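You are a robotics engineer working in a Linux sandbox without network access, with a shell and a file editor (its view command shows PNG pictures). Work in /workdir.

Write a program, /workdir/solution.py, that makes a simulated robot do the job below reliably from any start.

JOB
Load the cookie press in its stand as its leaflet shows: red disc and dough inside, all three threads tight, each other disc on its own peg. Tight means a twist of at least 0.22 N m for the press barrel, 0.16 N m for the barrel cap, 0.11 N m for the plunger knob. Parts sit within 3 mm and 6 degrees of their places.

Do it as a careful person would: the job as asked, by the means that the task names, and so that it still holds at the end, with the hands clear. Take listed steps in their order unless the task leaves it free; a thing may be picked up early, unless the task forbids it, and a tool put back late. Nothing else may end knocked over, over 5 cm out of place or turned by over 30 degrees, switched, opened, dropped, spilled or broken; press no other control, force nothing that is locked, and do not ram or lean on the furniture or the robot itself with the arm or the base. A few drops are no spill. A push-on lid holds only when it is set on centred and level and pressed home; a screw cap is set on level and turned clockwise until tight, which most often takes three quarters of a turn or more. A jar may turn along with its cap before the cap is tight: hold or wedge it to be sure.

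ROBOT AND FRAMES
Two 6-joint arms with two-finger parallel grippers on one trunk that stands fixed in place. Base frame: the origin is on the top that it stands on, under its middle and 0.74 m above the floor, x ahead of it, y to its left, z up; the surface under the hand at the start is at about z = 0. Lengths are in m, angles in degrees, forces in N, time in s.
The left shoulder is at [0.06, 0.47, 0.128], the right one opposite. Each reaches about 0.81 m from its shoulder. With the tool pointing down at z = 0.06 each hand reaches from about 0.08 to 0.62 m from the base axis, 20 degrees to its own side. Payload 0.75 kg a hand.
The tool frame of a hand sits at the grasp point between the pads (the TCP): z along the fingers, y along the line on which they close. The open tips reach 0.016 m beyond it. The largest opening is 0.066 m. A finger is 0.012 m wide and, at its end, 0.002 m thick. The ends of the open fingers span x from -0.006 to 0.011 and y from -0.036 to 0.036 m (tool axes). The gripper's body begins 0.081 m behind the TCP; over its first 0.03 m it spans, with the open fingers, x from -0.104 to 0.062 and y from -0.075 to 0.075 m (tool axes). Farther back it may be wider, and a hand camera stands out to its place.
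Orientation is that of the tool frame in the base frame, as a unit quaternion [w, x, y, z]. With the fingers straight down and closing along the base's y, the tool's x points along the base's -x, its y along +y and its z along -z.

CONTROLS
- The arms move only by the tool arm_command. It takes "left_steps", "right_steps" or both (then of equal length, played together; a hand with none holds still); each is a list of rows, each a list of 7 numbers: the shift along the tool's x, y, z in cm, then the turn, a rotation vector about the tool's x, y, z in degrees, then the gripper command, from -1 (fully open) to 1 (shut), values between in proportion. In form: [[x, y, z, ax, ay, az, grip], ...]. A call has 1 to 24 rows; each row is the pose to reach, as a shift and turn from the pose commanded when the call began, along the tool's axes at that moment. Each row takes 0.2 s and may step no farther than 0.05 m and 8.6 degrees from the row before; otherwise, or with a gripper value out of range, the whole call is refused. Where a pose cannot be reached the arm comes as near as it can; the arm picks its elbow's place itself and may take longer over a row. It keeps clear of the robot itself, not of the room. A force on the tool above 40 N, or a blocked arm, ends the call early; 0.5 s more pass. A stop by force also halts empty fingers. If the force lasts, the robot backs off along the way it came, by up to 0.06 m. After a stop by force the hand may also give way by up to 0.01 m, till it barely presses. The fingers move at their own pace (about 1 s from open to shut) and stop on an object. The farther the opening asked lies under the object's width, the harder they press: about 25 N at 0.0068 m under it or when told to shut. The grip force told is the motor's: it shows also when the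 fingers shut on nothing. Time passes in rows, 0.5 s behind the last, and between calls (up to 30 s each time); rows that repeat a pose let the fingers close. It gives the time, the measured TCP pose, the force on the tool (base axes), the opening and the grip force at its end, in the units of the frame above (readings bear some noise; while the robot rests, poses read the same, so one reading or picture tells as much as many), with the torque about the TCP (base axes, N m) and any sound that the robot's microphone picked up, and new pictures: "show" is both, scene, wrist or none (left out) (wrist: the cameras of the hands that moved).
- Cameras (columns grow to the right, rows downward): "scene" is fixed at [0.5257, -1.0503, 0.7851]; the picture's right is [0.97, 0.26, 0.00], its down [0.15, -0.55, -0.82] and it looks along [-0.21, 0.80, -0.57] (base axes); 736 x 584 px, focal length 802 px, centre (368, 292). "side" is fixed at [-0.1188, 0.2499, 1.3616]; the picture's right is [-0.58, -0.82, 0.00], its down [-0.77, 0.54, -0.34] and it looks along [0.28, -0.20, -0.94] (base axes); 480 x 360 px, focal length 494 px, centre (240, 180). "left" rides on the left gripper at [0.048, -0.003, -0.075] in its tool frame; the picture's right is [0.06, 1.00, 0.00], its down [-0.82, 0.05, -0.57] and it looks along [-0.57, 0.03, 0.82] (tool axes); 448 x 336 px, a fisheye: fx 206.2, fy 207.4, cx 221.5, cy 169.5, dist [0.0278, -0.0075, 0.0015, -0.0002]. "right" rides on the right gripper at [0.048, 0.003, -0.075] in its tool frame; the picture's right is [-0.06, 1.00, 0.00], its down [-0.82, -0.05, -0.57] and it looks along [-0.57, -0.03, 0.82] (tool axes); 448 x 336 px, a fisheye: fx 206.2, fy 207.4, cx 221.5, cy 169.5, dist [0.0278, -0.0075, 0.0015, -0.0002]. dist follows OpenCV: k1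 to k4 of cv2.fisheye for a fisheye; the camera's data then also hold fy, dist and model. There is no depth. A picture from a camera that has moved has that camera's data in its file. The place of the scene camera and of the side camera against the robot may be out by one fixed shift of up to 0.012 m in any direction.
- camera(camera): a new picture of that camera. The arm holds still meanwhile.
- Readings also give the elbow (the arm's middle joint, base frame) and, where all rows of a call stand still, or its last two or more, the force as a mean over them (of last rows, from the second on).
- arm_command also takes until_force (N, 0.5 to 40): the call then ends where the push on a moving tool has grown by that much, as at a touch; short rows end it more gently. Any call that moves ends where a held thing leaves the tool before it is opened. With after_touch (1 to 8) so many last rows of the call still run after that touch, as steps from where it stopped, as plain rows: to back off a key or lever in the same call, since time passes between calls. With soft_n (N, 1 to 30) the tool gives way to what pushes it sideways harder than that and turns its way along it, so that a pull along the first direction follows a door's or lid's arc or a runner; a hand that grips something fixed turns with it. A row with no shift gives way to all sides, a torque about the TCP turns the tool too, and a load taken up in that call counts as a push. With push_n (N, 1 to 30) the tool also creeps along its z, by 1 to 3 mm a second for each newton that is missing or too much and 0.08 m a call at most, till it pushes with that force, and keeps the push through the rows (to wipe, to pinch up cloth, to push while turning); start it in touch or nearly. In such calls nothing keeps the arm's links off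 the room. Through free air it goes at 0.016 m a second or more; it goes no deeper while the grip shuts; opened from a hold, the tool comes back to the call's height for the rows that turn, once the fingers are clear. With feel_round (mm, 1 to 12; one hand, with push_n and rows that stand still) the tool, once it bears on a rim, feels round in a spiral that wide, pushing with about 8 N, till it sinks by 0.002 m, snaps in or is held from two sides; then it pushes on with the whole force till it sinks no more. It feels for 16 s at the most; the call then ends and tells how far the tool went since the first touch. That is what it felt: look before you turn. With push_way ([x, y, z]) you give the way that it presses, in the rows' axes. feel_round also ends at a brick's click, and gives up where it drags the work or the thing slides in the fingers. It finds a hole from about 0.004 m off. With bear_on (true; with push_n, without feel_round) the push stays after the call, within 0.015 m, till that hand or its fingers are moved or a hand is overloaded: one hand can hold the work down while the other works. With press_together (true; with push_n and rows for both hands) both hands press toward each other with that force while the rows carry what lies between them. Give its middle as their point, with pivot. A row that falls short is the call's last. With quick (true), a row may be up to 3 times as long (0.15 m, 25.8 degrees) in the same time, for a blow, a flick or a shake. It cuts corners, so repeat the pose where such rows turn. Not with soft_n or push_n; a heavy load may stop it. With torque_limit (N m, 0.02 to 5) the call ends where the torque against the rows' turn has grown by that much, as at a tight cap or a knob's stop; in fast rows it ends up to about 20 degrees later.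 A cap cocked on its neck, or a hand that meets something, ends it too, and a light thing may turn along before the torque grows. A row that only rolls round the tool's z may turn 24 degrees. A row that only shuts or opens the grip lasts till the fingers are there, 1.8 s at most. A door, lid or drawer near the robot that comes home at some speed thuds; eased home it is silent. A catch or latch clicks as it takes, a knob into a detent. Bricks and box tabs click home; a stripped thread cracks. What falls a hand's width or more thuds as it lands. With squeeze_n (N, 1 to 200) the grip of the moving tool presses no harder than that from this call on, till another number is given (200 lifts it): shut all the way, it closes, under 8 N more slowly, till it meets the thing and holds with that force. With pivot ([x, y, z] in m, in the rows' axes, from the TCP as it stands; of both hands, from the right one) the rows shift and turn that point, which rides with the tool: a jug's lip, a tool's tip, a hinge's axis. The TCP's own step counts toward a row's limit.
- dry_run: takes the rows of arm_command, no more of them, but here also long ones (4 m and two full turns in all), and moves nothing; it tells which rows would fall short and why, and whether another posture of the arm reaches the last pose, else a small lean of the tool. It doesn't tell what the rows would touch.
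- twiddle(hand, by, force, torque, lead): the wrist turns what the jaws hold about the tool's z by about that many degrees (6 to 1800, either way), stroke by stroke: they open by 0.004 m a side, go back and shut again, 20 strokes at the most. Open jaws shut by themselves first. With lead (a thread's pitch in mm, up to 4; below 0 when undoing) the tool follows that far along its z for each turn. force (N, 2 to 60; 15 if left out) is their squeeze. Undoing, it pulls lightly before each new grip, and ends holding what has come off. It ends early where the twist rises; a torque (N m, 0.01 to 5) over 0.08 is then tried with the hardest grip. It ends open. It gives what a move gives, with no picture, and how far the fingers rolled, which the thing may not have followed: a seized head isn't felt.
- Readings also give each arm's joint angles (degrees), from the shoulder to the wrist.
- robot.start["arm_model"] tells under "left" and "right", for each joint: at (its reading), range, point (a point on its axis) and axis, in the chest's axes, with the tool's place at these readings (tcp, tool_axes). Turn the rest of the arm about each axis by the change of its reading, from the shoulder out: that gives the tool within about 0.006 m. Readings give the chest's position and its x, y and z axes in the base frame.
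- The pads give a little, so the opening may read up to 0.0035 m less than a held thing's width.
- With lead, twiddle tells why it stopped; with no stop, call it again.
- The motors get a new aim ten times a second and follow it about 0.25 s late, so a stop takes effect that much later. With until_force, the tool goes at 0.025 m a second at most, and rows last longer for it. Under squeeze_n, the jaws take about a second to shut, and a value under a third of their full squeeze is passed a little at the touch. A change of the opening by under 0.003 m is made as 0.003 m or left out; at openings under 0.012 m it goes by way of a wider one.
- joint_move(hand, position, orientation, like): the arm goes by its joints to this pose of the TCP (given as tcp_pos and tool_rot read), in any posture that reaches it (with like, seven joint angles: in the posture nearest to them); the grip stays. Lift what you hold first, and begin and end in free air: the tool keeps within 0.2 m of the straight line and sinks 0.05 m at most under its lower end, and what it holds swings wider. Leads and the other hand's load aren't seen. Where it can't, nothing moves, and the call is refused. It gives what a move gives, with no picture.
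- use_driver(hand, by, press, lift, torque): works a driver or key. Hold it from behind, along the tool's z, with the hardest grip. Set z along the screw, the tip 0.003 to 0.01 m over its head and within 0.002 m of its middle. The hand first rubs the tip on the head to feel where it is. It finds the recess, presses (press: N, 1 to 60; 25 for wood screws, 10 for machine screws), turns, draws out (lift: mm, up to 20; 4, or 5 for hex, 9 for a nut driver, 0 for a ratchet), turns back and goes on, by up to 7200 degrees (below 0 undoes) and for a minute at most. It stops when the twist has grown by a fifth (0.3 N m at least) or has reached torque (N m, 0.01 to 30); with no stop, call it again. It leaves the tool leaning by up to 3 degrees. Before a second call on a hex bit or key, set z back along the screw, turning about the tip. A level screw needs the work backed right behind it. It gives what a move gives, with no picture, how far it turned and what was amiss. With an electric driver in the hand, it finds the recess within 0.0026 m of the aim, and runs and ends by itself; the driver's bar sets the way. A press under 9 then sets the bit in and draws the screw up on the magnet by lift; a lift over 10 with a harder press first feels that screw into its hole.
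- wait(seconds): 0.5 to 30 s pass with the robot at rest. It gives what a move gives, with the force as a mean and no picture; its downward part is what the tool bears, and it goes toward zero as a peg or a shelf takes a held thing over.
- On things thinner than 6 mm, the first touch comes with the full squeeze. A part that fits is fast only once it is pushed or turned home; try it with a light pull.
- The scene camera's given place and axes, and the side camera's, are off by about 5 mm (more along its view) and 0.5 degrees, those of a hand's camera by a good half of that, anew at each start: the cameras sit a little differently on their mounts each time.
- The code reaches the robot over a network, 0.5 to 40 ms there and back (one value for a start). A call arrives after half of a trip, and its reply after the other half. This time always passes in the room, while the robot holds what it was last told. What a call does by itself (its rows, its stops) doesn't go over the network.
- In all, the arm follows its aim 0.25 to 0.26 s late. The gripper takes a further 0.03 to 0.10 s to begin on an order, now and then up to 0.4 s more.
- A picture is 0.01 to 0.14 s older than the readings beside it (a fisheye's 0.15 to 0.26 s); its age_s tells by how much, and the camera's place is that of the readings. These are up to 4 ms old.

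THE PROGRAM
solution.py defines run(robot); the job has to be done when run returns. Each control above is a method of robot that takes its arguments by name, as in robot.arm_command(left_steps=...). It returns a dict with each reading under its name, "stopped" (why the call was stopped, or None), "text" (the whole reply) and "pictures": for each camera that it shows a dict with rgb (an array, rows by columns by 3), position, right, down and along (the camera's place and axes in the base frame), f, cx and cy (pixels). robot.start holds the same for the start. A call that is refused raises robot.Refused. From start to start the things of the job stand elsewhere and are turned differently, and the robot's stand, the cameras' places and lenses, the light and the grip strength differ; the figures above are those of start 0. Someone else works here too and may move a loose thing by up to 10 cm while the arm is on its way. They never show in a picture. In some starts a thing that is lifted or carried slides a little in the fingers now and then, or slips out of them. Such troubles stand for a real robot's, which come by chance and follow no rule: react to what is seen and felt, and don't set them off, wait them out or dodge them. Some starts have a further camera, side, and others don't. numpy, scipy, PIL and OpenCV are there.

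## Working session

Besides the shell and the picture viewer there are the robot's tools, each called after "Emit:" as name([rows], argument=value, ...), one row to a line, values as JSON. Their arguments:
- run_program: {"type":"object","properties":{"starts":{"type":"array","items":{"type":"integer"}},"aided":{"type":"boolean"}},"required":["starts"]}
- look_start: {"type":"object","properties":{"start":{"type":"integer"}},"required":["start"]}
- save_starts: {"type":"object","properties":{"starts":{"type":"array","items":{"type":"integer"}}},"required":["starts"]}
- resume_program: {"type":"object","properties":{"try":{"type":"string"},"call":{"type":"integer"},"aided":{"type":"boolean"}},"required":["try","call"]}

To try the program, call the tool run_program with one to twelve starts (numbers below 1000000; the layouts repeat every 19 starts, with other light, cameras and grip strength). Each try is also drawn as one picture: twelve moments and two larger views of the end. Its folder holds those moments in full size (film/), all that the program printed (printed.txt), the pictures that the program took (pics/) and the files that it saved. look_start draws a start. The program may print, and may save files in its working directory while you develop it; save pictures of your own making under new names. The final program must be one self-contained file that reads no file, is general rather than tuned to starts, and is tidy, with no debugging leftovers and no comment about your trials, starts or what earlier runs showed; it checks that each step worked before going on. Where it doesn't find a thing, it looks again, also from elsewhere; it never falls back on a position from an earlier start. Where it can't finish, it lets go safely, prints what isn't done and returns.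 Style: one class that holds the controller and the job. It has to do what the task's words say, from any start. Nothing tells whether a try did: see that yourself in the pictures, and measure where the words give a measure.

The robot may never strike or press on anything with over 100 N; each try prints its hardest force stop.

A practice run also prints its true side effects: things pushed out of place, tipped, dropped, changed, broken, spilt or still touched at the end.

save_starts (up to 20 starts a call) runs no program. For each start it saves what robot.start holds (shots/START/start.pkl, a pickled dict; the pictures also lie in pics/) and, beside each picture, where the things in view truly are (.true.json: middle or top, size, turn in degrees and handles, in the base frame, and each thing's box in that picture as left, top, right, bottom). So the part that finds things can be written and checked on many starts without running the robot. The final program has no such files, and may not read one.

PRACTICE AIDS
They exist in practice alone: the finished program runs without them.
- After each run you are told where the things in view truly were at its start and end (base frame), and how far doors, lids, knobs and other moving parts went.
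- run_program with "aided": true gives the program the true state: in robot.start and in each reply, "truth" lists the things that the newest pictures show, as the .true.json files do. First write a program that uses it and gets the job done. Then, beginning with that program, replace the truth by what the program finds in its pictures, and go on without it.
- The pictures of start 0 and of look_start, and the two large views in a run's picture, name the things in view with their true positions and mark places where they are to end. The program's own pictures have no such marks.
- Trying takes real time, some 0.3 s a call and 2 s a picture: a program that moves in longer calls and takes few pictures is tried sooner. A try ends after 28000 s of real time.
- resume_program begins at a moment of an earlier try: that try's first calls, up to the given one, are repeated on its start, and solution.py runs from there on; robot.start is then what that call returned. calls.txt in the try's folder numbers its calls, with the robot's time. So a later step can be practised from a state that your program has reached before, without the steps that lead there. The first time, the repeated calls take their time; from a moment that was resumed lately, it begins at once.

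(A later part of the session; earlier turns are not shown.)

```bash
cd /workdir && cat src/a_head.py src/b_vision.py
```

```text
"""Load the cookie press as its leaflet shows.

The leaflet's order is: nose ring into the stand, red disc into the ring, barrel, dough,
plunger, cap, knob, and last the blue, green and yellow discs onto their pegs.

The arms' readings are some degrees off, so each arm first calibrates itself on the stand,
whose shape is known. Parts are then found and measured with the hand cameras. Lengths are
in metres and angles in radians; poses are 4 x 4 matrices in the base frame.
"""
from contextlib import suppress
from itertools import product
from types import SimpleNamespace

import cv2
import numpy as np
from scipy.optimize import least_squares
from scipy.spatial.transform import Rotation

DEG = np.pi / 180
UP = np.array([0.0, 0.0, 1.0])

# The arm: its six joints among the seven that are read, and its gripper.
JOINTS = [0, 1, 3, 4, 5, 6]
OPENING = 0.066
PAD = np.array([0.004, 0, 0.010])
TURNING_PAD = np.array([0.001, 0, 0.010])
CAMERA = np.array([0.048, 0, -0.075])
LEAST_BEND = 9 * DEG
# How far each joint rests from its aim after a falling and after a rising move: with no load,
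# and for each metre of the lever on which the arm's weight acts.
BARE_LAG = np.array([[0.2, 0.2, 0.55, 0.2, 0.3, 0.25], [-0.2, -0.28, -0.03, -0.25, -0.18, -0.25]]) * DEG
LOAD_LAG = np.array([[0, 4.3, 1.7, 3.5, 3.8, 0], [0, 1.5, 0, 3.5, 0.4, 0]]) * DEG
# Spheres (x, y, z, radius) in the tool frame; a finger's y counts from its pad.
FINGER_SPHERES = np.array([[4, 2, 10, 4], [2, 7, -8, 9], [0, 13, -28, 16], [8, 17, -50, 20], [-14, 17, -55, 18]]) / 1e3
BODY_SPHERES = np.array([[-6, y, -98, 28] for y in (-50, -25, 0, 25, 50)] + [
    [49, 0, -78, 15], [-85, 0, -112, 31], [-48, 0, -125, 25], [0, 0, -145, 40], [0, 0, -195, 40]]) / 1e3
FINGER_OUTLINE = np.array([[9, 0, 15], [-1, 0, 15], [-27, 7, -52], [-32, 8, -75], [-32, 90, -80], [20, 90, -80],
                           [25, 32, -57], [27, 26, -44], [19.5, 25, -37.5]]) / 1e3
MAST_SPHERES = np.array([[0, 0, 20, 55], [0, 0, 70, 45]] + [[-0.3 * z, 0, 90 + z, 28] for z in range(20, 420, 30)]) / 1e3

# The stand, with x from its well to its end peg.
STAND_HALF = np.array([0.115, 0.065])
STAND_TOP = 0.0273
WELL_X, WELL_RADIUS = -0.068, 0.032
BOSS_RADIUS, BOSS_TOP, PEG_TOP = 0.014, 0.0378, 0.055
PEGS = {"blue": (0.012, 0.032), "green": (0.012, -0.032), "yellow": (0.076, 0.0)}
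DISCS = ("red", *PEGS)

# The parts, in the leaflet's order. A part's frame sits in the middle of its foot, with z along
# its axis. The pads take it at `grip`, where it is `width` wide, and part to `opening` to let go.
# Over the table, its foot meets what receives it at `rim`, has entered below `inside`, is let go
# at `release` and rests at `seat`.
PARTS = {name: SimpleNamespace(receiver=receiver, **dict(zip(
    ("radius", "height", "grip", "width", "opening", "rim", "inside", "release", "seat"), np.array(sizes) / 1e3)))
    for name, receiver, *sizes in (
        ("ring", "stand", 31, 20, 14, 62, 66, 28, 25.5, 22, 22),
        ("red", "ring", 26, 6, 9, 52, 58, 42, 44, 44, 25),
        ("barrel", "ring", 26.5, 100, 65, 53, 66, 42, 39, 36, 36),
        ("dough", "barrel", 21.5, 60, 52, 41, 56, 131, 125, 96, 31),
        ("plunger", "barrel", 23, 90, 68, 12, 40, 131, 125, 91, 91),
        ("cap", "barrel", 31, 17, 9, 62, 66, 131, 128, 124, 124),
        ("knob", "plunger", 20, 31, 21, 40, 56, 181, 181.5, 177, 177),
        ("blue", "stand", 26, 6, 5, 52, 58, 55, 49, 38, 38),
        ("green", "stand", 26, 6, 5, 52, 58, 55, 49, 38, 38),
        ("yellow", "stand", 26, 6, 5, 52, 58, 55, 49, 38, 38))}
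# The turned parts' outlines, as radius and height in mm from foot to top.
PROFILES = {
    "ring": [(30.8, 0), (30.8, 19.6)],
    "barrel": [(26.5, 0), (26.5, 100)],
    "dough": [(18, 0), (21.2, 2.5), (21.3, 57.5), (18, 60)],
    "plunger": [(23, 0), (23, 7), (5.8, 7.5), (5.8, 75.5), (3.6, 77.5), (3.6, 88.5), (2.6, 89.6)],
    "cap": [(30.4, 0), (30.4, 16), (29.6, 17)],
    "knob": [(10.4, 0), (10.5, 9), (18.4, 14), (19.9, 24), (15.8, 29.8)],
    **{name: [(25.2, 0), (25.9, 1), (25.9, 5), (25.2, 6)] for name in DISCS}}
# How a part enters a close fit: its lean, and how far its low edge first keeps off the wall and then dips past the rim.
EASING = {"ring": (12 * DEG, 0.003, 0.0045), "barrel": (12 * DEG, 0.005, 0.009),
          "plunger": (8 * DEG, 0.003, 0.006), "cap": (8 * DEG, 0.003, 0.006)}
# The angles, in degrees, by which a part that has fallen may be tipped.
TIPPED = {"ring": (90, 180), "barrel": (0,), "dough": (90,), "plunger": (103,), "cap": (92, 180), "knob": (60, 90, 180)}
SAUCER_FLOOR, DRAINER_TOP = 0.004, 0.013
DOUGH_SQUEEZE = 4
# The cap's foot is at this height when its hole meets the tip of the plunger's rod.
ROD_ENTRY = 0.167

# While one hand turns a part by `grip` till a mean of its wrist's `readings` is `torque`, which allows for
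# the joints' friction, the other keeps `base` from turning along, at `height`. Tight, the part rests at `seat`.
THREADS = {
    "barrel": SimpleNamespace(grip=0.085, turns=1.5, seat=0.031, torque=0.36, readings=2, base="ring", height=0.039,
                              pad=PAD, leans=(45, 55, 65)),
    "cap": SimpleNamespace(grip=0.009, turns=1.5, seat=0.119, torque=0.3, readings=3, base="barrel", height=0.085,
                           pad=PAD, leans=(70, 78, 85)),
    "knob": SimpleNamespace(grip=0.021, turns=6.0, seat=0.170, torque=0.055, readings=8, base="plunger", height=0.152,
                            pad=PAD - 0.004 * UP, leans=(85, -85))}
RUNNING_TORQUE = 0.33
KNOB_PUSH = 20

# How far a first guess may be off, as three shifts and three turns: for the stand, for a part that lies loose, seen from afar
# or from near, one that has fallen, one that other pictures have placed, one that sits in the stand, one just put there that
# is upright, cocked or leaning, and one between the pads (tool axes).
STANDING = (0.01, 0.01, 0.0004, 0.003, 0.003, 0.05)
AFAR = (0.005, 0.005, 1e-4, 1e-4, 1e-4, 0.1)
NEAR = (0.005, 0.005, 0.001, 1e-4, 1e-4, 0.1)
FALLEN = (0.008, 0.008, 0.008, 0.2, 0.2, 0.2)
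VIEWED = (0.0015, 0.0015, 0.0015, 0.01, 0.01, 0.01)
SEATED = (0.003, 0.003, 0.0007, 0.01, 0.01, 1e-4)
UPRIGHT = (0.001, 0.001, 0.004, 0.005, 0.005, 1e-4)
COCKED = (0.001, 0.001, 0.004, 0.06, 0.06, 1e-4)
LEANING = (0.003, 0.003, 0.002, 0.06, 0.06, 1e-4)
GRIPPED = (0.002, 0.0005, 0.002, 0.01, 0.08, 0.01)

# The leaflet leans away from the robot; its frame sits in the middle of its foot.
LEAFLET_HALF_WIDTH, LEAFLET_DEPTH, LEAFLET_HEIGHT = 0.21, 0.193, 0.265

# The parts of the table on which things are looked for: least and greatest x and y.
TABLE = np.array([[-0.04, -0.46], [0.66, 0.52]])
LEAFLET_AREA = np.array([[0.33, -0.22], [0.65, 0.22]])
CLUTTER_CELL = 0.004
# The table stands in a corner: how far ahead and to the left the arms may go.
ROOM = (0.73, 0.59)

ATTEMPTS = 8


class Trouble(Exception):
    """A step did not go as planned."""


# ---------------------------------------------------------------- geometry

def pose(position=(0, 0, 0), rotation=None):
    result = np.eye(4)
    result[:3, 3] = position
    if rotation is not None:
        result[:3, :3] = rotation
    return result


def turn(vector):
    """Rotation matrix of a rotation vector."""
    return cv2.Rodrigues(np.asarray(vector, float))[0]


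def turn_y(angle):
    c, s = np.cos(angle), np.sin(angle)
    return np.array([[c, 0, s], [0, 1, 0], [-s, 0, c]])


def turn_z(angle):
    c, s = np.cos(angle), np.sin(angle)
    return np.array([[c, -s, 0], [s, c, 0], [0, 0, 1]])


def nudge(x):
    """Pose of a shift x[:3] and a rotation vector x[3:]."""
    return pose(x[:3], turn(x[3:]))


def as_nudge(frame):
    return np.r_[frame[:3, 3], Rotation.from_matrix(frame[:3, :3]).as_rotvec()]


def inverse(frame):
    return pose(-frame[:3, :3].T @ frame[:3, 3], frame[:3, :3].T)


def apply(frame, points):
    return np.asarray(points) @ frame[:3, :3].T + frame[:3, 3]


def shifted(frame, shift):
    return pose(frame[:3, 3] + shift, frame[:3, :3])


def heading(vector):
    return np.arctan2(vector[1], vector[0])


def length(vector):
    return np.linalg.norm(vector, axis=-1)


def wrapped(angle):
    return (angle + np.pi) % (2 * np.pi) - np.pi


def pointing(yaw, pitch=0.0):
    """Tool axes with the fingers down, leaning by `pitch` toward the heading `yaw`."""
    return turn_z(yaw) @ turn_y(np.pi - pitch)


def grasp_frame(height, lean, pad=PAD):
    """A part's frame in the tool frame, when the pads hold it at `height` and lean from its axis."""
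    axes = pointing(0, lean)
    return inverse(pose(height * UP - axes @ pad, axes))


def on_table(x, y, yaw=0.0, z=0.0):
    return pose((x, y, z), turn_z(yaw))


def about(point, vector):
    """The motion that turns everything about a point by a rotation vector."""
    return pose(point, turn(vector)) @ pose(-point)


def middle(name, frame):
    return apply(frame, PARTS[name].height / 2 * UP)


def tilt(frame):
    return np.arccos(np.clip(frame[2, 2], -1, 1))


def end_for_end(name):
    return pose(PARTS[name].height * UP, turn_y(np.pi))


def resting(name, angle=0.0, z=0.0):
    """A part's pose with its middle over the origin, tipped by `angle` and with its lowest point at the height `z`."""
    axes = turn_y(angle)
    return pose((-axes[0, 2] * PARTS[name].height / 2, 0, z - (hull_points(name) @ axes[2]).min()), axes)


def resting_poses(name, fallen=False):
    """The ways in which a loose part may rest over the origin, each with the headings that look different and its odds."""
    angles = [90 if name == "barrel" else 0, *TIPPED.get(name, ()) * fallen]
    trays = [SAUCER_FLOOR] if name == "dough" else [DRAINER_TOP] if name in DISCS else []
    yaws = np.arange(0, 180 if name in ("barrel", "dough") else 360, 7.5 if PARTS[name].height > 0.05 else 15) * DEG
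    return [(resting(name, angle * DEG, z), yaws if angle % 180 else (0,), -0.05 * rank)
            for (rank, z), angle in product(enumerate(trays + [0] + [STAND_TOP] * fallen), angles)]


def top(name, frame):
    return apply(frame, hull_points(name))[:, 2].max()


def is_tipped(name, frame):
    """Whether a part has to be stood up first; the barrel can be taken as it lies."""
    return name != "barrel" and tilt(frame) > 45 * DEG


# ---------------------------------------------------------------- cameras

def project(view, points):
    """Pixels of points in a fisheye picture."""
    local = (points - view.pose[:3, 3]) @ view.pose[:3, :3]
    radius = np.hypot(local[..., 0], local[..., 1]) + 1e-12
    angle = np.arctan2(radius, local[..., 2])
    bent = angle * np.polyval(view.lens, np.minimum(angle, 1.6) ** 2)
    return view.centre + view.focal * local[..., :2] * (bent / radius)[..., None]


def sample(image, pixels):
    """Bilinear samples of an image at a two-dimensional array of pixels; zero outside it."""
    pixels = pixels.astype(np.float32)
    return cv2.remap(image, pixels[..., 0], pixels[..., 1], cv2.INTER_LINEAR)


def blurred(image, sigma):
    return cv2.GaussianBlur(image, (0, 0), sigma)


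def open_pixels(view, tool, gap):
    """One where the picture shows the room, zero on the fingers and outside the lens's circle."""
    rows, columns = view.rgb.shape[:2]
    mask = np.zeros((rows, columns), np.uint8)
    cv2.circle(mask, tuple(int(c) for c in view.centre), int(1.1 * view.focal[0]), 1, -1)
    corners = FINGER_OUTLINE + (0, gap / 2, 0)
    outline = np.linspace(corners, np.roll(corners, -1, 0), 8, axis=1).reshape(-1, 3)
    for side in (-1, 1):
        cv2.fillPoly(mask, [project(view, apply(tool, outline * (1, side, 1))).round().astype(np.int32)], 0)
    return cv2.erode(mask, np.ones((2 * view.margin + 1,) * 2, np.uint8)).astype(np.float32)


def balanced(rgb, free):
    """The picture with its greys made neutral."""
    rgb = rgb.astype(np.float32)
    pixels = rgb[::3, ::3][free[::3, ::3] > 0]
    greys = pixels[(np.ptp(pixels, axis=1) < 0.2 * pixels.max(1)) & (pixels.max(1) < 245) & (pixels.min(1) > 50)]
    if len(greys) < 200:
        return rgb
    tint = np.median(greys / greys.mean(1, keepdims=True), axis=0)
    return (rgb / tint).astype(np.float32)


def channel(view, name):
    """An image that is bright where the picture has the named colour; for "any", the picture itself."""
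    r, g, b = view.rgb[..., 0], view.rgb[..., 1], view.rgb[..., 2]
    return {"light": lambda: (r + g + b) / 3, "dark": lambda: -(r + g + b) / 3, "wood": lambda: r - b,
            "red": lambda: r - 1.5 * g + 0.5 * b, "green": lambda: g - np.maximum(r, b), "blue": lambda: b - g,
            "yellow": lambda: np.minimum(r, g) - b, "steel": lambda: b, "any": lambda: view.rgb}[name]()


def hide(view, points):
    """The same view with the outline of some points masked."""
    hull = cv2.convexHull(project(view, points).round().astype(np.int32))
    cover = cv2.dilate(cv2.fillConvexPoly(np.zeros_like(view.free), hull, 1), np.ones((5, 5)))
    return SimpleNamespace(**{**vars(view), "free": view.free * (1 - cover)})


def hull_points(name):
    """Points that enclose a part."""
    return np.vstack([circle(radius, z, None, count=16).points for radius, z in np.array(PROFILES[name]) / 1e3])


def tint(view, colour, frame, radius):
    """How strongly a level circle has a colour, in the median."""
    pixels = project(view, apply(frame, circle(radius, 0, None, count=24).points))[None]
    return np.median(sample(channel(view, colour), pixels) / (sample(channel(view, "light"), pixels) + 10))


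# ---------------------------------------------------------------- fitting shapes to edges
# A shape is a function from the eye's place in its own frame to the curves that show from
# there. A curve runs so that its colour lies on the left, seen from the eye.

def curve(points, tangents, colour, weight=1.0):
    return SimpleNamespace(points=points, tangents=tangents, colour=colour, weight=weight)


def line(start, end, colour, weight=1.0, spacing=0.005):
    start, end = np.array(start, float), np.array(end, float)
    count = max(2, int(length(end - start) / spacing))
    points = start + (np.arange(count)[:, None] + 0.5) / count * (end - start)
    return curve(points, np.tile(end - start, (count, 1)), colour, weight)


def circle(radius, z, colour, inside=True, weight=1.0, centre=(0, 0), shown=None, count=60):
    """A circle seen from above, with its colour inside or outside; `shown` picks points by place and outward way."""
    angles = np.arange(count) * 2 * np.pi / count
    outward = np.c_[np.cos(angles), np.sin(angles), np.zeros(count)]
    points = radius * outward + (*centre, z)
    keep = shown(points, outward) if shown else slice(None)
    return curve(points[keep], np.cross(UP, outward)[keep] * (1 if inside else -1), colour, weight)


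def outline(eye, profile, colour, weight=1.0):
    """The outline of a solid turned about z; its profile (radius, z in mm) runs from foot to top."""
    profile = np.array([(0, profile[0][1]), *profile, (0, profile[-1][1])]) / 1e3
    normals = np.diff(profile, axis=0)[:, ::-1] * (1, -1)

    def facing(points, outward, k):
        return ((eye - points) * (normals[k, 0] * outward + normals[k, 1] * UP)).sum(1) > 0

    curves = [circle(*profile[k], colour, upper, weight, count=int(16 + 1600 * profile[k, 0]),
                     shown=lambda p, o: (facing(p, o, k) == upper) & (facing(p, o, k - 1) != upper))
              for k in range(1, len(profile) - 1) for upper in (True, False)]
    for low, high, normal in zip(profile[1:-2], profile[2:-1], normals[1:-1]):
        cosine = (low[0] - normal[1] / normal[0] * (eye[2] - low[1])) / (length(eye[:2]) + 1e-9)
        for side in (1, -1) if abs(cosine) < 1 else ():
            outward = turn_z(heading(eye) + side * np.arccos(cosine))[:, 0]
            ends = [radius * outward + z * UP for radius, z in (low, high)]
            curves.append(line(*ends[::side], colour, weight, 0.004))
    heights = np.linspace(0, profile[-1, 1], 30)
    radii = np.interp(heights, *profile[1:-1, ::-1].T, left=0)
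    for each in curves:
        rays = (eye - each.points)[:, None]
        crossings = each.points[:, None] + rays * ((heights - each.points[:, 2:]) / (rays[..., 2] + 1e-9))[..., None]
        bare = (length(crossings[..., :2]) > radii - 1e-4).all(1)
        each.points, each.tangents = each.points[bare], each.tangents[bare]
    return curves


def stand_shape(eye):
    corners = np.c_[STAND_HALF * [(-1, -1), (1, -1), (1, 1), (-1, 1)], np.full(4, STAND_TOP)]
    curves = []
    for start, end in zip(corners, np.roll(corners, -1, 0)):
        facing = (eye - start) @ np.cross(end - start, UP) / length(end - start) / length(eye)
        if not 0 < facing < 0.15:
            curves.append(line(start, end, "wood"))
        if facing > 0.15:
            curves.append(line(start * (1, 1, 0), end * (1, 1, 0), "wood", 0.2))
    curves.append(circle(WELL_RADIUS, STAND_TOP, "light", inside=False, centre=(WELL_X, 0), count=48))
    return curves + [circle(BOSS_RADIUS, BOSS_TOP, "light", weight=0.5, centre=peg, count=20) for peg in PEGS.values()]


def part_shape(name):
    """The edges by which a part is known."""
    def near(points, outward, eye):
        return ((eye - points) * outward).sum(1) > 0.3 * length(eye - points)

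    def ring(eye):
        def past_rim(points, _):
            return length((points + (eye - points) * 0.0175 / (eye[2] - 0.0025))[:, :2]) < 0.026

        return [circle(0.0305, 0.019, "steel"), circle(0.0275, 0.019, "steel", inside=False),
                circle(0.0207, 0.0025, "any", inside=False, shown=past_rim)]

    def barrel(eye):
        bands = product((0.018, 0.082), (-1, 1))
        if length(eye[:2]) < 0.3 * length(eye):
            return [circle(0.026 + 0.0012 * way, z, "dark", way > 0, count=30) for z, way in bands]
        return [circle(0.0265, z + 0.0017 * way, "dark", way < 0, shown=lambda p, o: near(p, o, eye)) for z, way in bands]

    def plunger(eye):
        return outline(eye, PROFILES["plunger"], "any") + [circle(0.0036, 0.0775, "any", shown=lambda p, o: near(p, o, eye), count=24)]

    def cap(eye):
        return outline(eye, PROFILES["cap"], "red") + [circle(0.0065, 0.017, "red", inside=False, count=16)]

    colour = {"dough": "wood", "knob": "dark"}.get(name, name)
    return {"ring": ring, "barrel": barrel, "plunger": plunger, "cap": cap}.get(name, lambda eye: outline(eye, PROFILES[name], colour))


def loose_shape(name, frame):
    """The edges by which a part is known as it lies. Tipped over, ring and cap are cups with a hole in their floor."""
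    if name not in ("ring", "cap") or not is_tipped(name, frame):
        return part_shape(name)
    colour, hole, mouth, floor, back = ("any", 0.0207, 0.0195, 0.0025, 0) if name == "ring" else ("red", 0.0065, 0, 0.013, 0.017)

    def cup(eye):
        def past_rim(points, _):
            return length((points + (eye - points) * (mouth - floor) / (eye[2] - floor))[:, :2]) < 0.026

        curves, side = outline(eye, PROFILES[name], colour), np.sign(mouth - back) * (eye[2] - back) / length(eye)
        if side > 0.45:
            curves.append(circle(hole, floor, colour, inside=eye[2] < floor, weight=3, shown=past_rim, count=40))
        if side < -0.45:
            curves.append(circle(hole, back, colour, inside=eye[2] < back, weight=3, count=40))
        return curves

    return cup


def rod_shape(eye):
    """The sides of the plunger's rod, where they show against the cap."""
    return [curve(each.points, -each.tangents, "red") for each in outline(eye, [(5.8, 51), (5.8, 75.5)], "red")[-2:]]


def held_dough_shape(way, gap):
    """The dough between the pads: flattened to `gap` along a unit vector, and shaded by the hand."""
    share = max(0.99 - gap / (2 * PARTS["dough"].radius), 0)
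    return lambda eye: [curve(each.points - share * np.outer(each.points @ way, way), each.tangents, each.colour)
                        for each in outline(eye, PROFILES["dough"], "any")]


def find_edges(view, shape, frame, reach):
    """For each point of a shape: the strongest edge within `reach` pixels across its curve."""
    steps = np.arange(-reach - 1, reach + 1.01, 0.5)
    images, found = {}, [(np.zeros((0, 3)), np.zeros((0, 2)), np.zeros((0, 2)), np.zeros(0), np.zeros(0))]
    for each in shape(apply(inverse(frame), view.pose[:3, 3])):
        if not len(each.points):
            continue
        if each.colour not in images:
            images[each.colour] = blurred(channel(view, each.colour), max(0.5, reach / 10))
        pixels = project(view, apply(frame, each.points))
        along = project(view, apply(frame, each.points + 1e-4 * each.tangents)) - pixels
        along /= length(along)[:, None] + 1e-15
        across = along[:, ::-1] * (-1, 1)
        probes = pixels[:, None] + steps[:, None] * across[:, None]
        profile = sum(sample(images[each.colour], probes + k * along[:, None]) for k in (-1, 0, 1)) / 3
        slope = (profile[:, :-4] - profile[:, 4:]) / 2
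        free = sample(view.free, probes)[:, 2:-2] > 0.99
        slope = (length(slope) / 2 if each.colour == "any" else slope) * free
        peak = np.argmax(slope * np.exp(-0.5 * (steps[2:-2] / reach) ** 2), axis=1)
        inner = np.clip(peak, 1, slope.shape[1] - 2)
        before, top, after = (slope[np.arange(len(peak)), inner + k] for k in (-1, 0, 1))
        offset = steps[inner + 2] + np.clip(0.25 * (before - after) / np.minimum(before - 2 * top + after, -1e-6), -0.4, 0.4)
        visible = free[:, slope.shape[1] // 2] * each.weight
        strength = np.clip((top - 1.2) / 5, 0, 1) * (peak == inner) * (before > 0) * (after > 0)
        found.append((each.points, pixels + offset[:, None] * across, across, visible, strength))
    return [np.concatenate(column) for column in zip(*found)]


def fit(views, shape, frame, doubt, reaches=(8, 4, 2.5, 2.5), pivot=None):
    """Move a shape's pose till its curves lie on the pictures' edges.

    `doubt` is the spread of the first guess: three shifts and three turns in the frame `pivot`.
    `share` in the result is the part of the visible outline that fits.
    """
    pivot = pose(frame[:3, 3]) if pivot is None else pivot
    local = inverse(pivot) @ frame
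    prior = 1 / np.asarray(doubt, float) ** 2
    x = np.zeros(6)
    for reach in reaches:
        edges = [(view, *find_edges(view, shape, pivot @ nudge(x) @ local, reach)) for view in views]
        visible, strength = (np.concatenate([each[k] for each in edges]) for k in (4, 5))

        def misses(x):
            moved = pivot @ nudge(x) @ local
            return np.concatenate([((project(view, apply(moved, points)) - pixels) * across).sum(1)
                                   for view, points, pixels, across, _, _ in edges])

        miss = misses(x)
        slopes = np.stack([(misses(x + 1e-5 * e) - miss) / 1e-5 for e in np.eye(6)], axis=1)
        step = np.zeros(6)
        for scale in reach * np.array([0.8, 0.5, 0.3, 0.2, 0.2]):
            weights = visible * strength / (1 + ((miss + slopes @ step) / scale) ** 2) / (0.25 * reach) ** 2
            information = slopes.T @ (slopes * weights[:, None])
            step = -np.linalg.solve(information + np.diag(prior), slopes.T @ (weights * miss) + prior * x)
        x = x + step
    tolerance = 0.7 + 0.06 / min(length((view.pose - frame)[:3, 3]) for view in views)
    support = (visible * np.minimum(2 * strength, 1) * (np.abs(misses(x)) < tolerance)).sum()
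    return SimpleNamespace(pose=pivot @ nudge(x) @ local, information=information, support=support,
                           share=support / max(visible.sum(), 1), visible=visible.sum())


def leaning_barrels(view, frame):
    """Fits of a barrel that leans from `frame` to one side or another, with its ring on the well's edge."""
    centre = middle("barrel", frame)
    guesses = [about(centre, 10 * DEG * turn_z(yaw)[:, 0]) @ shifted(frame, 0.004 * UP) for yaw in np.arange(0, 360, 60) * DEG]
    return [fit([view], part_shape("barrel"), guess, LEANING, (10, 5, 2.5, 2.5), pose(centre)) for guess in guesses]


def best_supported(fits):
    return max(fits, key=lambda each: each.support)


def shows(name, seen):
    """Whether a fit is good enough to be the part; one of the barrel's two bands alone is not."""
    return seen.visible > 8 and seen.share > (0.65 if name == "barrel" else 0.45)


# ---------------------------------------------------------------- searching the table

def table_grid(cell, z, bounds=TABLE):
    x, y = np.meshgrid(*(np.arange(bounds[0][k], bounds[1][k], cell) for k in (0, 1)))
    return np.stack([x, y, np.full(x.shape, z)], axis=-1)


def kernel_grid(cell, radius):
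    steps = np.arange(-int(radius / cell), int(radius / cell) + 1) * cell
    return np.meshgrid(steps, steps)


def matched(image, kernel):
    return cv2.filter2D(image.astype(np.float32), -1, kernel.astype(np.float32), borderType=cv2.BORDER_CONSTANT)


def is_wood(rgb):
    r, g, b = rgb[..., 0], rgb[..., 1], rgb[..., 2]
    return (r - b > 0.3 * r + 4) & (g - b > 0.3 * (r - b)) & (g - b < 0.72 * (r - b))


def stand_guess(view):
    """The pose at which the stand's top covers the most wood in one picture, up to a half turn."""
    cell = 0.005
    grid = table_grid(cell, STAND_TOP)
    pixels = project(view, grid)
    wood = np.where(is_wood(sample(view.rgb, pixels)), 1.0, -1.0) * (sample(view.free, pixels) > 0.99)
    x, y = kernel_grid(cell, 0.16)
    best, guess = -np.inf, None
    for yaw in np.arange(0, 180, 4) * DEG:
        beyond = np.maximum(np.abs(x * np.cos(yaw) + y * np.sin(yaw)) - STAND_HALF[0],
                            np.abs(y * np.cos(yaw) - x * np.sin(yaw)) - STAND_HALF[1])
        score = matched(wood, (beyond < 0) - 0.7 * ((beyond > 0) & (beyond < 0.02)))
        if score.max() > best:
            best, guess = score.max(), on_table(*grid.reshape(-1, 3)[score.argmax(), :2], yaw)
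    return guess
```

```bash
cd /workdir && cat src/b_vision2.py src/c_motion.py
```

```text
def leaflet_shape(eye):
    foot = np.array([[0, LEAFLET_HALF_WIDTH, 0], [0, -LEAFLET_HALF_WIDTH, 0]])
    rise = 0.2 * np.array([LEAFLET_DEPTH, 0, LEAFLET_HEIGHT])
    return [line(foot[0], foot[1], "light", spacing=0.02), line(foot[0] + rise, foot[0], "light", spacing=0.012),
            line(foot[1], foot[1] + rise, "light", spacing=0.012)]


def likely_poses(views, shape, rest, yaws=(0,), bounds=TABLE, cell=0.002, count=4):
    """Where on the table the pictures agree best with a shape that rests in the pose `rest`, best first."""
    curves = shape(apply(inverse(rest), UP))
    marks = [(each.colour.replace("any", "light"), point, np.cross(UP, rest[:3, :3] @ tangent)) for each in curves
             for point, tangent in zip(apply(rest, each.points), each.tangents)]
    marks = [mark for mark in marks if length(mark[2]) > 1e-6]
    marks = marks[::1 + len(marks) // 36]
    border = int(max(length(point[:2]) for _, point, _ in marks) / cell) + 3
    padded = bounds + border * cell * np.array([[-1], [1]])
    grid = table_grid(cell, 0, padded)[border:-border, border:-border]
    rows, columns = grid.shape[:2]
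    scores, weights = np.zeros((len(yaws), rows, columns), np.float32), np.full((rows, columns), 0.05, np.float32)

    def window(image, shift):
        column, row = np.round(shift[:2] / cell).astype(int) + border
        return image[row:row + rows, column:column + columns]

    for view in views:
        planes = {}
        for colour, z in {(colour, round(point[2], 3)) for colour, point, _ in marks}:
            pixels = project(view, table_grid(cell, z, padded))
            image = sample(blurred(channel(view, colour), 0.6), pixels)
            planes[colour, z] = [cv2.Sobel(image, -1, *order, scale=1 / 8) * (sample(view.free, pixels) > 0.99)
                                 for order in ((1, 0), (0, 1))]
        weight = sample(view.free, project(view, grid + rest[2, 3] * UP)) * (0.3 / length(grid - view.pose[:3, 3])) ** 4
        weights += weight
        for score, yaw in zip(scores, yaws):
            total = np.zeros((rows, columns), np.float32)
            for colour, point, inward in marks:
                way = turn_z(yaw) @ inward / length(inward)
                along_x, along_y = (window(image, turn_z(yaw) @ point) for image in planes[colour, round(point[2], 3)])
                across = cv2.addWeighted(along_x, way[0], along_y, way[1], 0)
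                along = cv2.addWeighted(along_x, way[1], along_y, -way[0], 0)
                total += np.clip((across - np.abs(along)) / 4, 0, 1)
            score += weight * cv2.dilate(total, np.ones((3, 3))) / len(marks)
    scores /= weights
    poses = []
    for _ in range(count):
        turned, row, column = np.unravel_index(scores.argmax(), scores.shape)
        poses.append((scores.max(), on_table(*grid[row, column, :2], yaws[turned]) @ rest))
        scores[:, length(grid - grid[row, column]) < 0.02] = 0
    return poses


def candidates(views, name, bounds=TABLE, fallen=False):
    """Where pictures from afar may show a loose part: merits and poses."""
    found = []
    for rest, yaws, odds in resting_poses(name, fallen):
        shape = loose_shape(name, rest)
        for score, guess in likely_poses(views, shape, rest, yaws, bounds, count=8):
            centre = middle(name, guess)
            rim = circle(0.028, min(centre[2], 0.015), None, centre=centre[:2], count=12).points
            showing = [view for view in views if sample(view.free, project(view, rim)[None]).mean() > 0.8]
            fits = [fit([view], shape, guess, AFAR, (4, 2.5, 2.5), pose(centre))
                    for view in sorted(showing, key=lambda view: length(view.pose[:3, 3] - centre))[:3]]
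            if fits:
                scatter = length(np.std([each.pose[:3, 3] for each in fits], axis=0))
                found.append((np.mean([each.share for each in fits]) + 0.3 * score - 15 * scatter + odds, best_supported(fits).pose))
    return found


def clutter(views):
    """How much detail the pictures show over each cell of the table."""
    grid, total, weights = table_grid(CLUTTER_CELL, 0.025), 0, 0.05
    for view in views:
        pixels = project(view, grid)
        free = (sample(view.free, pixels) > 0.99).astype(np.float32)
        image = np.log(sample(blurred(channel(view, "light"), 0.8), pixels) + 10)
        detail = np.clip(np.hypot(*np.gradient(image)) / 0.06 - 0.5, 0, 1) * free
        weight = cv2.erode(free, np.ones((9, 9))) * (0.3 / length(grid - view.pose[:3, 3])) ** 4
        total, weights = total + weight * np.sqrt(blurred(detail, 4)), weights + weight
    return (total / weights) ** 2


def newcomers(views, before):
    """The points at which the table was bare, as its clutter was `before`, and now isn't: merits and points."""
    change = clutter(views) - 1.5 * cv2.dilate(before, np.ones((5, 5)))
    peaks = (change == cv2.dilate(change, np.ones((21, 21)))) & (change > 0.15)
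    return zip(0.55 + 0.5 * change[peaks], table_grid(CLUTTER_CELL, 0)[peaks])


def closest_match(views, name, guess):
    """The pose near `guess` that close pictures from several sides agree on for a part, and the share of it that fits."""
    guesses, matches = [guess], []
    for rest, yaws, _ in resting_poses(name, fallen=True):
        [(_, each)] = likely_poses(views, loose_shape(name, rest), rest, yaws, middle(name, guess)[:2] + [[-0.045], [0.045]], count=1)
        guesses += [each, each @ end_for_end(name)] if name in ("ring", "cap") and len(yaws) > 1 else [each]
    for each in guesses:
        shape, pivot = loose_shape(name, each), pose(middle(name, each))
        frame = fit(views, shape, each, FALLEN, (12, 8, 5, 3, 3), pivot).pose
        fits = [fit([view], shape, frame, VIEWED, (3, 2.5), pivot) for view in views]
        matches.append((frame, sum(one.support for one in fits) / (sum(one.visible for one in fits) + 5)))
    return max(matches, key=lambda match: match[1])


class CookiePressLoader:
    """Drives both arms through the job."""

    def __init__(self, robot):
        self.robot = robot
        self.arms = [self.describe_arm(name, robot.start) for name in ("left", "right")]
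        self.reply = None
        self.note(robot.start)
        self.stand = None
        self.leaflet = None
        self.clutter = None
        self.places = {}
        self.placed = []
        self.tight = []
        self.turns = dict.fromkeys(THREADS, 0.0)
        self.lost = set()
        self.trays = []
        self.rails = np.zeros(2)
        self.barrel_end_known = False

    # ------------------------------------------------------------ kinematics
    # Joint angles here are true ones: the readings plus the offsets that calibration finds.

    @staticmethod
    def describe_arm(name, start):
        model = start["arm_model"][name]
        points = np.array(model["point"])
        upper = points[3] - points[1]
        side = np.sign(points[1][1])
        sign = np.where([1, 0, 0, 1, 0, 1], np.sign(model["axis"][0][2]), 1)
        return SimpleNamespace(
            name=name, side=side, sign=sign, shoulder=points[1] + np.round(start["chest position"], 3),
            upper=length(upper), crank=np.arccos(upper[2] / length(upper)) - model["at"][1] * DEG,
            fore=length(points[5] - points[3]), hand=length(model["tcp"] - points[5]),
            limits=np.sort(np.array(model["range"])[JOINTS] * DEG * sign[:, None], axis=1),
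            offsets=np.zeros(6), mount=np.zeros(6), calibrated=False, learnt_lag=np.zeros((2, 6)),
            read=None, aim=None, gap=OPENING, grip=-1.0, held=None, grasp=None, taken=None, view=None)

    @staticmethod
    def chain(arm, q):
        """The elbow, the wrist and the tool's pose."""
        swing = turn_z(q[0])
        elbow = arm.shoulder + arm.upper * (swing @ turn_y(q[1] + arm.crank))[:, 2]
        fore = swing @ turn_y(q[1] + q[2])
        wrist = elbow + arm.fore * fore[:, 2]
        axes = fore @ turn_z(q[3]) @ turn_y(q[4]) @ turn_z(q[5])
        return elbow, wrist, pose(wrist + arm.hand * axes[:, 2], axes)

    def forward(self, arm, q):
        return self.chain(arm, q)[2]

    @staticmethod
    def reach(arm, bend=LEAST_BEND):
        return np.sqrt(arm.upper ** 2 + arm.fore ** 2 + 2 * arm.upper * arm.fore * np.cos(bend))

    @staticmethod
    def wrist_joints(arm, wrist):
        """The first three joint angles that put the wrist at a point within reach."""
        way = wrist - arm.shoulder
        bend = np.arccos(np.clip((way @ way - arm.upper ** 2 - arm.fore ** 2) / (2 * arm.upper * arm.fore), -1, 1))
        lean = np.arctan2(length(way[:2]), way[2]) - np.arctan2(arm.fore * np.sin(bend), arm.upper + arm.fore * np.cos(bend))
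        return np.array([heading(way), lean - arm.crank, bend + arm.crank])

    def solve(self, arm, tool, near=None, bend=LEAST_BEND):
        """Joint angles for a tool pose, in the posture nearest to `near`; None if there are none."""
        wrist = tool[:3, 3] - arm.hand * tool[:3, 2]
        if length(wrist - arm.shoulder) > self.reach(arm, bend) + 1e-9:
            return None
        first = self.wrist_joints(arm, wrist)
        rest = (turn_z(first[0]) @ turn_y(first[1] + first[2])).T @ tool[:3, :3]
        roll, pitch, spin = heading(rest[:, 2]), np.arccos(np.clip(rest[2, 2], -1, 1)), np.arctan2(rest[2, 1], -rest[2, 0])
        postures = [np.r_[first, roll, pitch, spin], np.r_[first, wrapped(roll + np.pi), -pitch, wrapped(spin + np.pi)]]
        near = np.zeros(6) if near is None else near
        q = min(postures, key=lambda each: abs(each[3] - near[3]))
        return q if (np.abs(q - arm.offsets - arm.limits.mean(1)) < np.ptp(arm.limits, axis=1) / 2 - 2 * DEG).all() else None

    def lag(self, arm, q):
        """How far weight and friction leave each joint from its aim, after a falling and a rising move."""
        def height(q):
            elbow, wrist, tool = self.chain(arm, q)
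            return 0.3 * elbow[2] + 0.2 * wrist[2] + 0.5 * tool[2, 3]

        levers = np.array([height(q) - height(q + 1e-4 * e) for e in np.eye(6)]) / 1e-4
        return BARE_LAG + LOAD_LAG * levers + arm.learnt_lag

    def joints(self, arm):
        return arm.read + arm.offsets

    def tool(self, arm):
        return self.forward(arm, self.joints(arm))

    def other(self, arm):
        return self.arms[arm is self.arms[0]]

    # ------------------------------------------------------------ talking to the robot

    def note(self, reply):
        """Take in a reply's readings; the tool's position sharpens the rounded joint angles."""
        self.reply = reply
        for arm in self.arms:
            q = np.array(reply[arm.name + "_joint angles"])[JOINTS] * DEG * arm.sign
            at = self.forward(arm, q)[:3, 3]
            slopes = np.stack([(self.forward(arm, q + 1e-5 * e)[:3, 3] - at) / 1e-5 for e in np.eye(6)], axis=1)
            arm.read = q + slopes.T @ np.linalg.solve(slopes @ slopes.T + 0.02 * np.eye(3), reply[arm.name + "_tcp_pos"] - at)
            arm.gap = reply[arm.name + "_finger_gap"]
            if arm.aim is None:
                arm.aim = arm.read - self.lag(arm, arm.read).mean(0)
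        for arm in self.arms:
            if arm.held and arm.gap < 0.6 * PARTS[arm.held].width:
                name, arm.held = arm.held, None
                self.lose(name)
                raise Trouble(f"the {name} part slipped from the fingers")
            if arm.held:
                self.places[arm.held] = self.tool(arm) @ arm.grasp

    def lose(self, name):
        """Note that a part has to be looked for, first on the table under its last place."""
        self.lost.add(name)
        self.places[name] = on_table(*self.places[name][:2, 3])

    def send(self, arm, aims, **options):
        """Play joint aims, in the readings' terms, as rows. Returns why they ended early, or None."""
        fine = [arm.aim]
        for q in aims:
            step = as_nudge(inverse(self.forward(arm, fine[-1])) @ self.forward(arm, q))
            fine.extend(np.linspace(fine[-1], q, 2 + int(max(length(step[:3]) / 0.04, length(step[3:]) / (7.5 * DEG))))[1:])
        for first in range(1, len(fine), 24):
            batch = fine[first:first + 24]
            origin = inverse(self.forward(arm, arm.aim))
            steps = [as_nudge(origin @ self.forward(arm, q)) for q in batch]
            rows = [[*(100 * step[:3]).tolist(), *(step[3:] / DEG).tolist(), arm.grip] for step in steps]
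            reply = self.robot.arm_command(**{arm.name + "_steps": rows}, **options)
            ended = reply["stopped"] or ("out of reach" if "out of reach" in reply["text"] else None)
            arm.aim = None if ended else batch[-1]
            self.note(reply)
            if ended:
                return ended
        return None

    def follow(self, arm, path, free=True, **options):
        """Move through true joint angles, aiming each joint ahead by its friction.

        In free air the friction is learnt from where the joints come to rest.
        """
        aims, aim, at, rising = [], arm.aim, arm.read, np.full(6, -1)
        for q in path:
            q = q - arm.offsets
            moves = np.abs(q - at) > np.array([0.025, 0.025, 0.04, 0.08, 0.06, 0.25]) * DEG
            rising = np.where(moves, q > at, rising)
            aim = np.where(moves, q - self.lag(arm, q)[rising, np.arange(6)], aim)
            at = np.where(moves, q, at)
            aims.append(aim)
        ended = self.send(arm, aims + aims[-1:], **options)
        if free and ended:
            raise Trouble(f"the {arm.name} arm was stopped: {ended}")
        if free:
            joints = np.flatnonzero(rising >= 0)
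            arm.learnt_lag[rising[joints], joints] += 0.8 * (arm.read - at)[joints]
            arm.learnt_lag = np.clip(arm.learnt_lag, -1.5 * DEG, 1.5 * DEG)
        return ended

    def straight(self, arm, q, goal, step=0.02):
        """Joint angles along a straight line of the tool from `q` to a pose; None if out of reach.

        A wrist that is nearly stretched turns its joints fast, and needs finer steps.
        """
        start = self.forward(arm, q)
        way = as_nudge(inverse(start) @ goal)
        fewest = int(np.ceil(max(length(way[:3]) / step, length(way[3:]) / (5 * DEG), 1)))
        for count in (fewest, 4 * fewest):
            path = [q]
            for k in range(1, count + 1):
                path.append(self.solve(arm, start @ nudge(way * k / count), path[-1], bend=0.5 * LEAST_BEND))
                if path[-1] is None or np.abs(path[-1] - path[-2]).max() > 25 * DEG:
                    break
            else:
                return path[1:]
        return None

    def glide(self, arm, goal, step=0.02, free=True):
        path = self.straight(arm, self.joints(arm), goal, step)
        if path is None:
            raise Trouble(f"the {arm.name} arm cannot reach {goal[:3, 3].round(3)}")
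        return self.follow(arm, path, free)

    def miss(self, arm, goal, point=(0, 0, 0)):
        """Where a point that rides with the tool is, against where it would be at the goal."""
        return apply(self.tool(arm), point) - apply(goal, point)

    def settle(self, arm, goal, within=0.0007, point=(0, 0, 0), back=0.012 * UP):
        """Bring a point of the tool to rest at its goal; its height counts less.

        Small corrections make the joints stick and jump, so each new try backs off and comes in again.
        """
        for attempt in range(6):
            path = [self.joints(arm)]
            if attempt or (self.miss(arm, goal) @ back < 0.5 * back @ back):
                path += self.straight(arm, path[0], shifted(goal, back)) or []
                path.append(path[-1])
            approach = self.straight(arm, path[-1], goal, 0.005)
            if approach is None:
                raise Trouble(f"the {arm.name} arm cannot reach {goal[:3, 3].round(3)}")
            self.follow(arm, path[1:] + approach)
            if length(self.miss(arm, goal, point) * (1, 1, 0.3)) < within * (1 + 0.15 * attempt):
                break

    def press(self, arm, depth):
        """Aim lower by `depth`, whatever the tool is touching."""
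        q = self.joints(arm)
        lower = self.solve(arm, shifted(self.tool(arm), -depth * UP), q, bend=0)
        self.send(arm, [arm.aim + (0 if lower is None else lower - q)] * 2)

    def sink(self, arm, goal, step=0.005):
        """Go down to a pose, and press on a little if the tool stays high. Returns how high it stays."""
        if self.miss(arm, goal)[2] > 0.004:
            self.glide(arm, goal, step, free=False)
        for _ in range(3):
            if 0.001 < self.miss(arm, goal)[2] < 0.008:
                self.press(arm, min(self.miss(arm, goal)[2], 0.002))
        return self.miss(arm, goal)[2]

    def swing(self, arm, q, splits=2):
        """Go to joint angles by the joints; this also tells exactly where the arm is aimed."""
        if q is None:
            raise Trouble(f"the {arm.name} arm's goal is out of its reach")
        arm.learnt_lag[:] = 0
        aim = q - arm.offsets - self.lag(arm, q)[(q > self.joints(arm)).astype(int), np.arange(6)]
        tool = self.forward(arm, aim)
        try:
            reply = self.robot.joint_move(
                hand=arm.name, position=tool[:3, 3].tolist(),
                orientation=np.roll(Rotation.from_matrix(tool[:3, :3]).as_quat(), 1).tolist(),
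                like=np.insert(aim * arm.sign / DEG, 2, 0).tolist())
        except self.robot.Refused:
            if splits:
                for stop in ((self.joints(arm) + q) / 2, q):
                    self.swing(arm, stop, splits - 1)
            else:
                self.follow(arm, [q])
            return
        arm.aim = None
        self.note(reply)
        if reply["stopped"] or np.abs(self.joints(arm) - q).max() > 20 * DEG:
            raise Trouble(f"the {arm.name} arm did not arrive: {reply['stopped']}")
        arm.aim = aim

    def set_fingers(self, arm, gap, squeeze=200):
        arm.grip = float(np.clip(1 - 2 * gap / OPENING, -1, 1))
        return self.send(arm, [arm.aim] * 4, squeeze_n=squeeze)

    # ------------------------------------------------------------ keeping clear

    def spheres(self, arm, q, gap=None):
        """Spheres that cover the arm, the hand and what it holds."""
        elbow, wrist, tool = self.chain(arm, q)
        finger = FINGER_SPHERES + (0, (arm.gap if gap is None else gap) / 2, 0, 0)
        local = [BODY_SPHERES, np.stack([finger, finger * (1, -1, 1, 1)], axis=1).reshape(-1, 4)]
        if arm.held:
            part = PARTS[arm.held]
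            heights = np.linspace(0.008, part.height - 0.008, 1 + int(part.height / 0.025))
            rim = circle(part.radius - 0.008, 0, None, count=8).points
            points = apply(arm.grasp, (rim + heights[:, None, None] * UP).reshape(-1, 3))
            local.append(np.c_[points, np.full(len(points), 0.009)])
        local = np.vstack(local)
        corner = arm.shoulder + arm.upper * (turn_z(q[0]) @ turn_y(q[1]))[:, 2]
        return np.vstack([np.r_[corner, 0.02], np.c_[np.linspace(elbow, wrist, 8)[:-1], np.full(7, 0.04)],
                          np.c_[apply(tool, local[:, :3]), local[:, 3]]])

    def clearance(self, arm, path, ignore=(), gap=None, landing=False):
        """For each posture of a path, the least distance of the arm from the room and the robot.

        When `landing`, the fingertips and what they hold may come down to the table or the stand.
        """
        own = np.array([self.spheres(arm, q, gap) for q in path])
        excused = 0.02 * landing * (own[..., 3] < 0.01)
        points, other = own[..., :3], self.other(arm)

        def from_box(frame, half, top):
            local = apply(inverse(frame), points)
            return length(np.maximum(np.abs(local) - (*half, top), 0))

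        def from_post(centre, radius, top):
            return np.hypot(np.maximum(length(points[..., :2] - centre[:2]) - radius, 0), np.maximum(points[..., 2] - top, 0))

        rooms = [points[..., 2] + excused, ROOM[0] - points[..., 0], ROOM[1] - points[..., 1]]
        for each in self.arms:
            rooms += [from_post(each.shoulder, 0.105, 0.015), from_post(each.shoulder, 0.07, 0.15)]
        balls = MAST_SPHERES if "arm" in ignore else np.vstack([MAST_SPHERES, self.spheres(other, self.joints(other))])
        rooms.append((length(points[:, :, None] - balls[:, :3]) - balls[:, 3]).min(-1))
        ahead, aside, up = np.moveaxis(apply(inverse(on_table(0.42, 0) if self.leaflet is None else self.leaflet), points), -1, 0)
        before = (up * LEAFLET_DEPTH - ahead * LEAFLET_HEIGHT) / np.hypot(LEAFLET_DEPTH, LEAFLET_HEIGHT)
        beside = 0 if self.leaflet is None else np.maximum(np.abs(aside) - LEAFLET_HALF_WIDTH, 0)
        rooms.append(np.hypot(np.maximum(np.maximum(before, up - LEAFLET_HEIGHT), 0), beside))
        rooms.append(np.maximum(points[..., 1] - TABLE[0, 1] + 0.04, points[..., 2] - 0.16))
        if not self.places:
            rooms.append(points[..., 2] - 0.09)
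        if self.stand is not None and "stand" not in ignore:
            rooms.append(from_box(self.stand, STAND_HALF, STAND_TOP) + excused)
            rooms += [from_post(apply(self.stand, (*peg, 0)), BOSS_RADIUS, PEG_TOP)
                      for name, peg in PEGS.items() if name + " peg" not in ignore]
        for name, frame in self.places.items():
            if name not in ignore and name != arm.held:
                part = PARTS[name]
                local = apply(inverse(frame), points)
                beyond = np.abs(local[..., 2] - part.height / 2) - part.height / 2
                rooms.append(np.hypot(np.maximum(length(local[..., :2]) - part.radius, 0), np.maximum(beyond, 0)))
        return (np.min(rooms, axis=0) - own[..., 3]).min(1)

    def raised(self, arm, q, rise, tuck=0.0):
        """A posture with the wrist higher by `rise`, and drawn in by `tuck` (below 0: out) or as far as that needs."""
        way = self.chain(arm, q)[1] - arm.shoulder + rise * UP
        out = min(length(way[:2]) - tuck, np.sqrt(max(self.reach(arm) ** 2 - way[2] ** 2, 0)))
        first = self.wrist_joints(arm, arm.shoulder + turn_z(q[0]) @ (max(out, 0.15), 0, way[2]))
        pitch = q[4] + (q[1] + q[2] - first[1] - first[2]) * np.cos(q[3])
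        return np.r_[first, q[3], np.clip(pitch, *(arm.limits[4] + (6 * DEG, -6 * DEG))), q[5]]

    def travel(self, arm, goal, margin=0.025):
        """Go to a posture: up, across and down, as low as keeps clear of everything.

        Loose parts may have been moved, so a long way leads over the tallest of them.
        """
        if goal is None:
            raise Trouble(f"the {arm.name} arm's goal is out of its reach")
        start = self.joints(arm)
        first, last = (self.forward(arm, q)[:3, 3] for q in (start, goal))
        heights = first[2], last[2]
        tops = [top(name, frame) + 0.015 for name, frame in self.places.items() if name != arm.held and not self.on_stand(frame)]
        floor = max(tops, default=0) if length((last - first)[:2]) > 0.05 else 0
        ends = np.minimum(self.clearance(arm, [start, goal]) - 0.004, margin)
        best, route = -np.inf, None
        for tuck, level in [(t, z) for t in (0, 0.08, -0.05) for z in (0.0, 0.09, 0.13, 0.17, 0.21, 0.25, 0.3, 0.35)]:
            up, down = ([self.raised(arm, q, max(level - z, 0) * share, tuck * share ** (2 if tuck > 0 else 1))
                         for share in np.linspace(0, 1, 2 + int((max(level - z, 0) + 2 * abs(tuck)) / 0.025))]
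                        for q, z in zip((start, goal), heights))
            across = np.linspace(up[-1], down[-1], 3 + int(length(up[-1] - down[-1]) / (4 * DEG)))
            travelled = np.array([self.forward(arm, q)[:3, 3] for q in across])
            wanted = np.minimum(np.minimum(ends[0] + 0.3 * length(travelled - first), ends[1] + 0.3 * length(travelled - last)), margin)
            lowest = min((self.spheres(arm, q) @ (0, 0, 1, -1)).min() for q in across)
            spare = min((self.clearance(arm, across) - wanted).min(), self.clearance(arm, up).min() - ends[0],
                        self.clearance(arm, down).min() - ends[1], 0.1 * (lowest - floor))
            if spare > best:
                best, route = spare, (up, down)
            if spare >= 0:
                break
        if best < -0.6 * margin:
            raise Trouble(f"the {arm.name} arm has no clear way")
        up, down = route
        if np.abs(up[-1] - start).max() > DEG:
            self.follow(arm, up[1:])
        parts = 1 + int(abs(down[-1][0] - up[-1][0]) / (60 * DEG))
        for q in np.linspace(up[-1], down[-1], parts + 1)[1:]:
            self.swing(arm, q)
        if np.abs(down[-1] - goal).max() > DEG:
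            self.follow(arm, down[-2::-1])

    def park(self, arm):
        """Draw an arm back to its own side of the table."""
        q = self.solve(arm, pose(arm.shoulder + (0.22, -0.06 * arm.side, 0.14), pointing(-15 * DEG * arm.side)))
        if np.abs(q - self.joints(arm)).max() > 5 * DEG:
            self.travel(arm, q)
```

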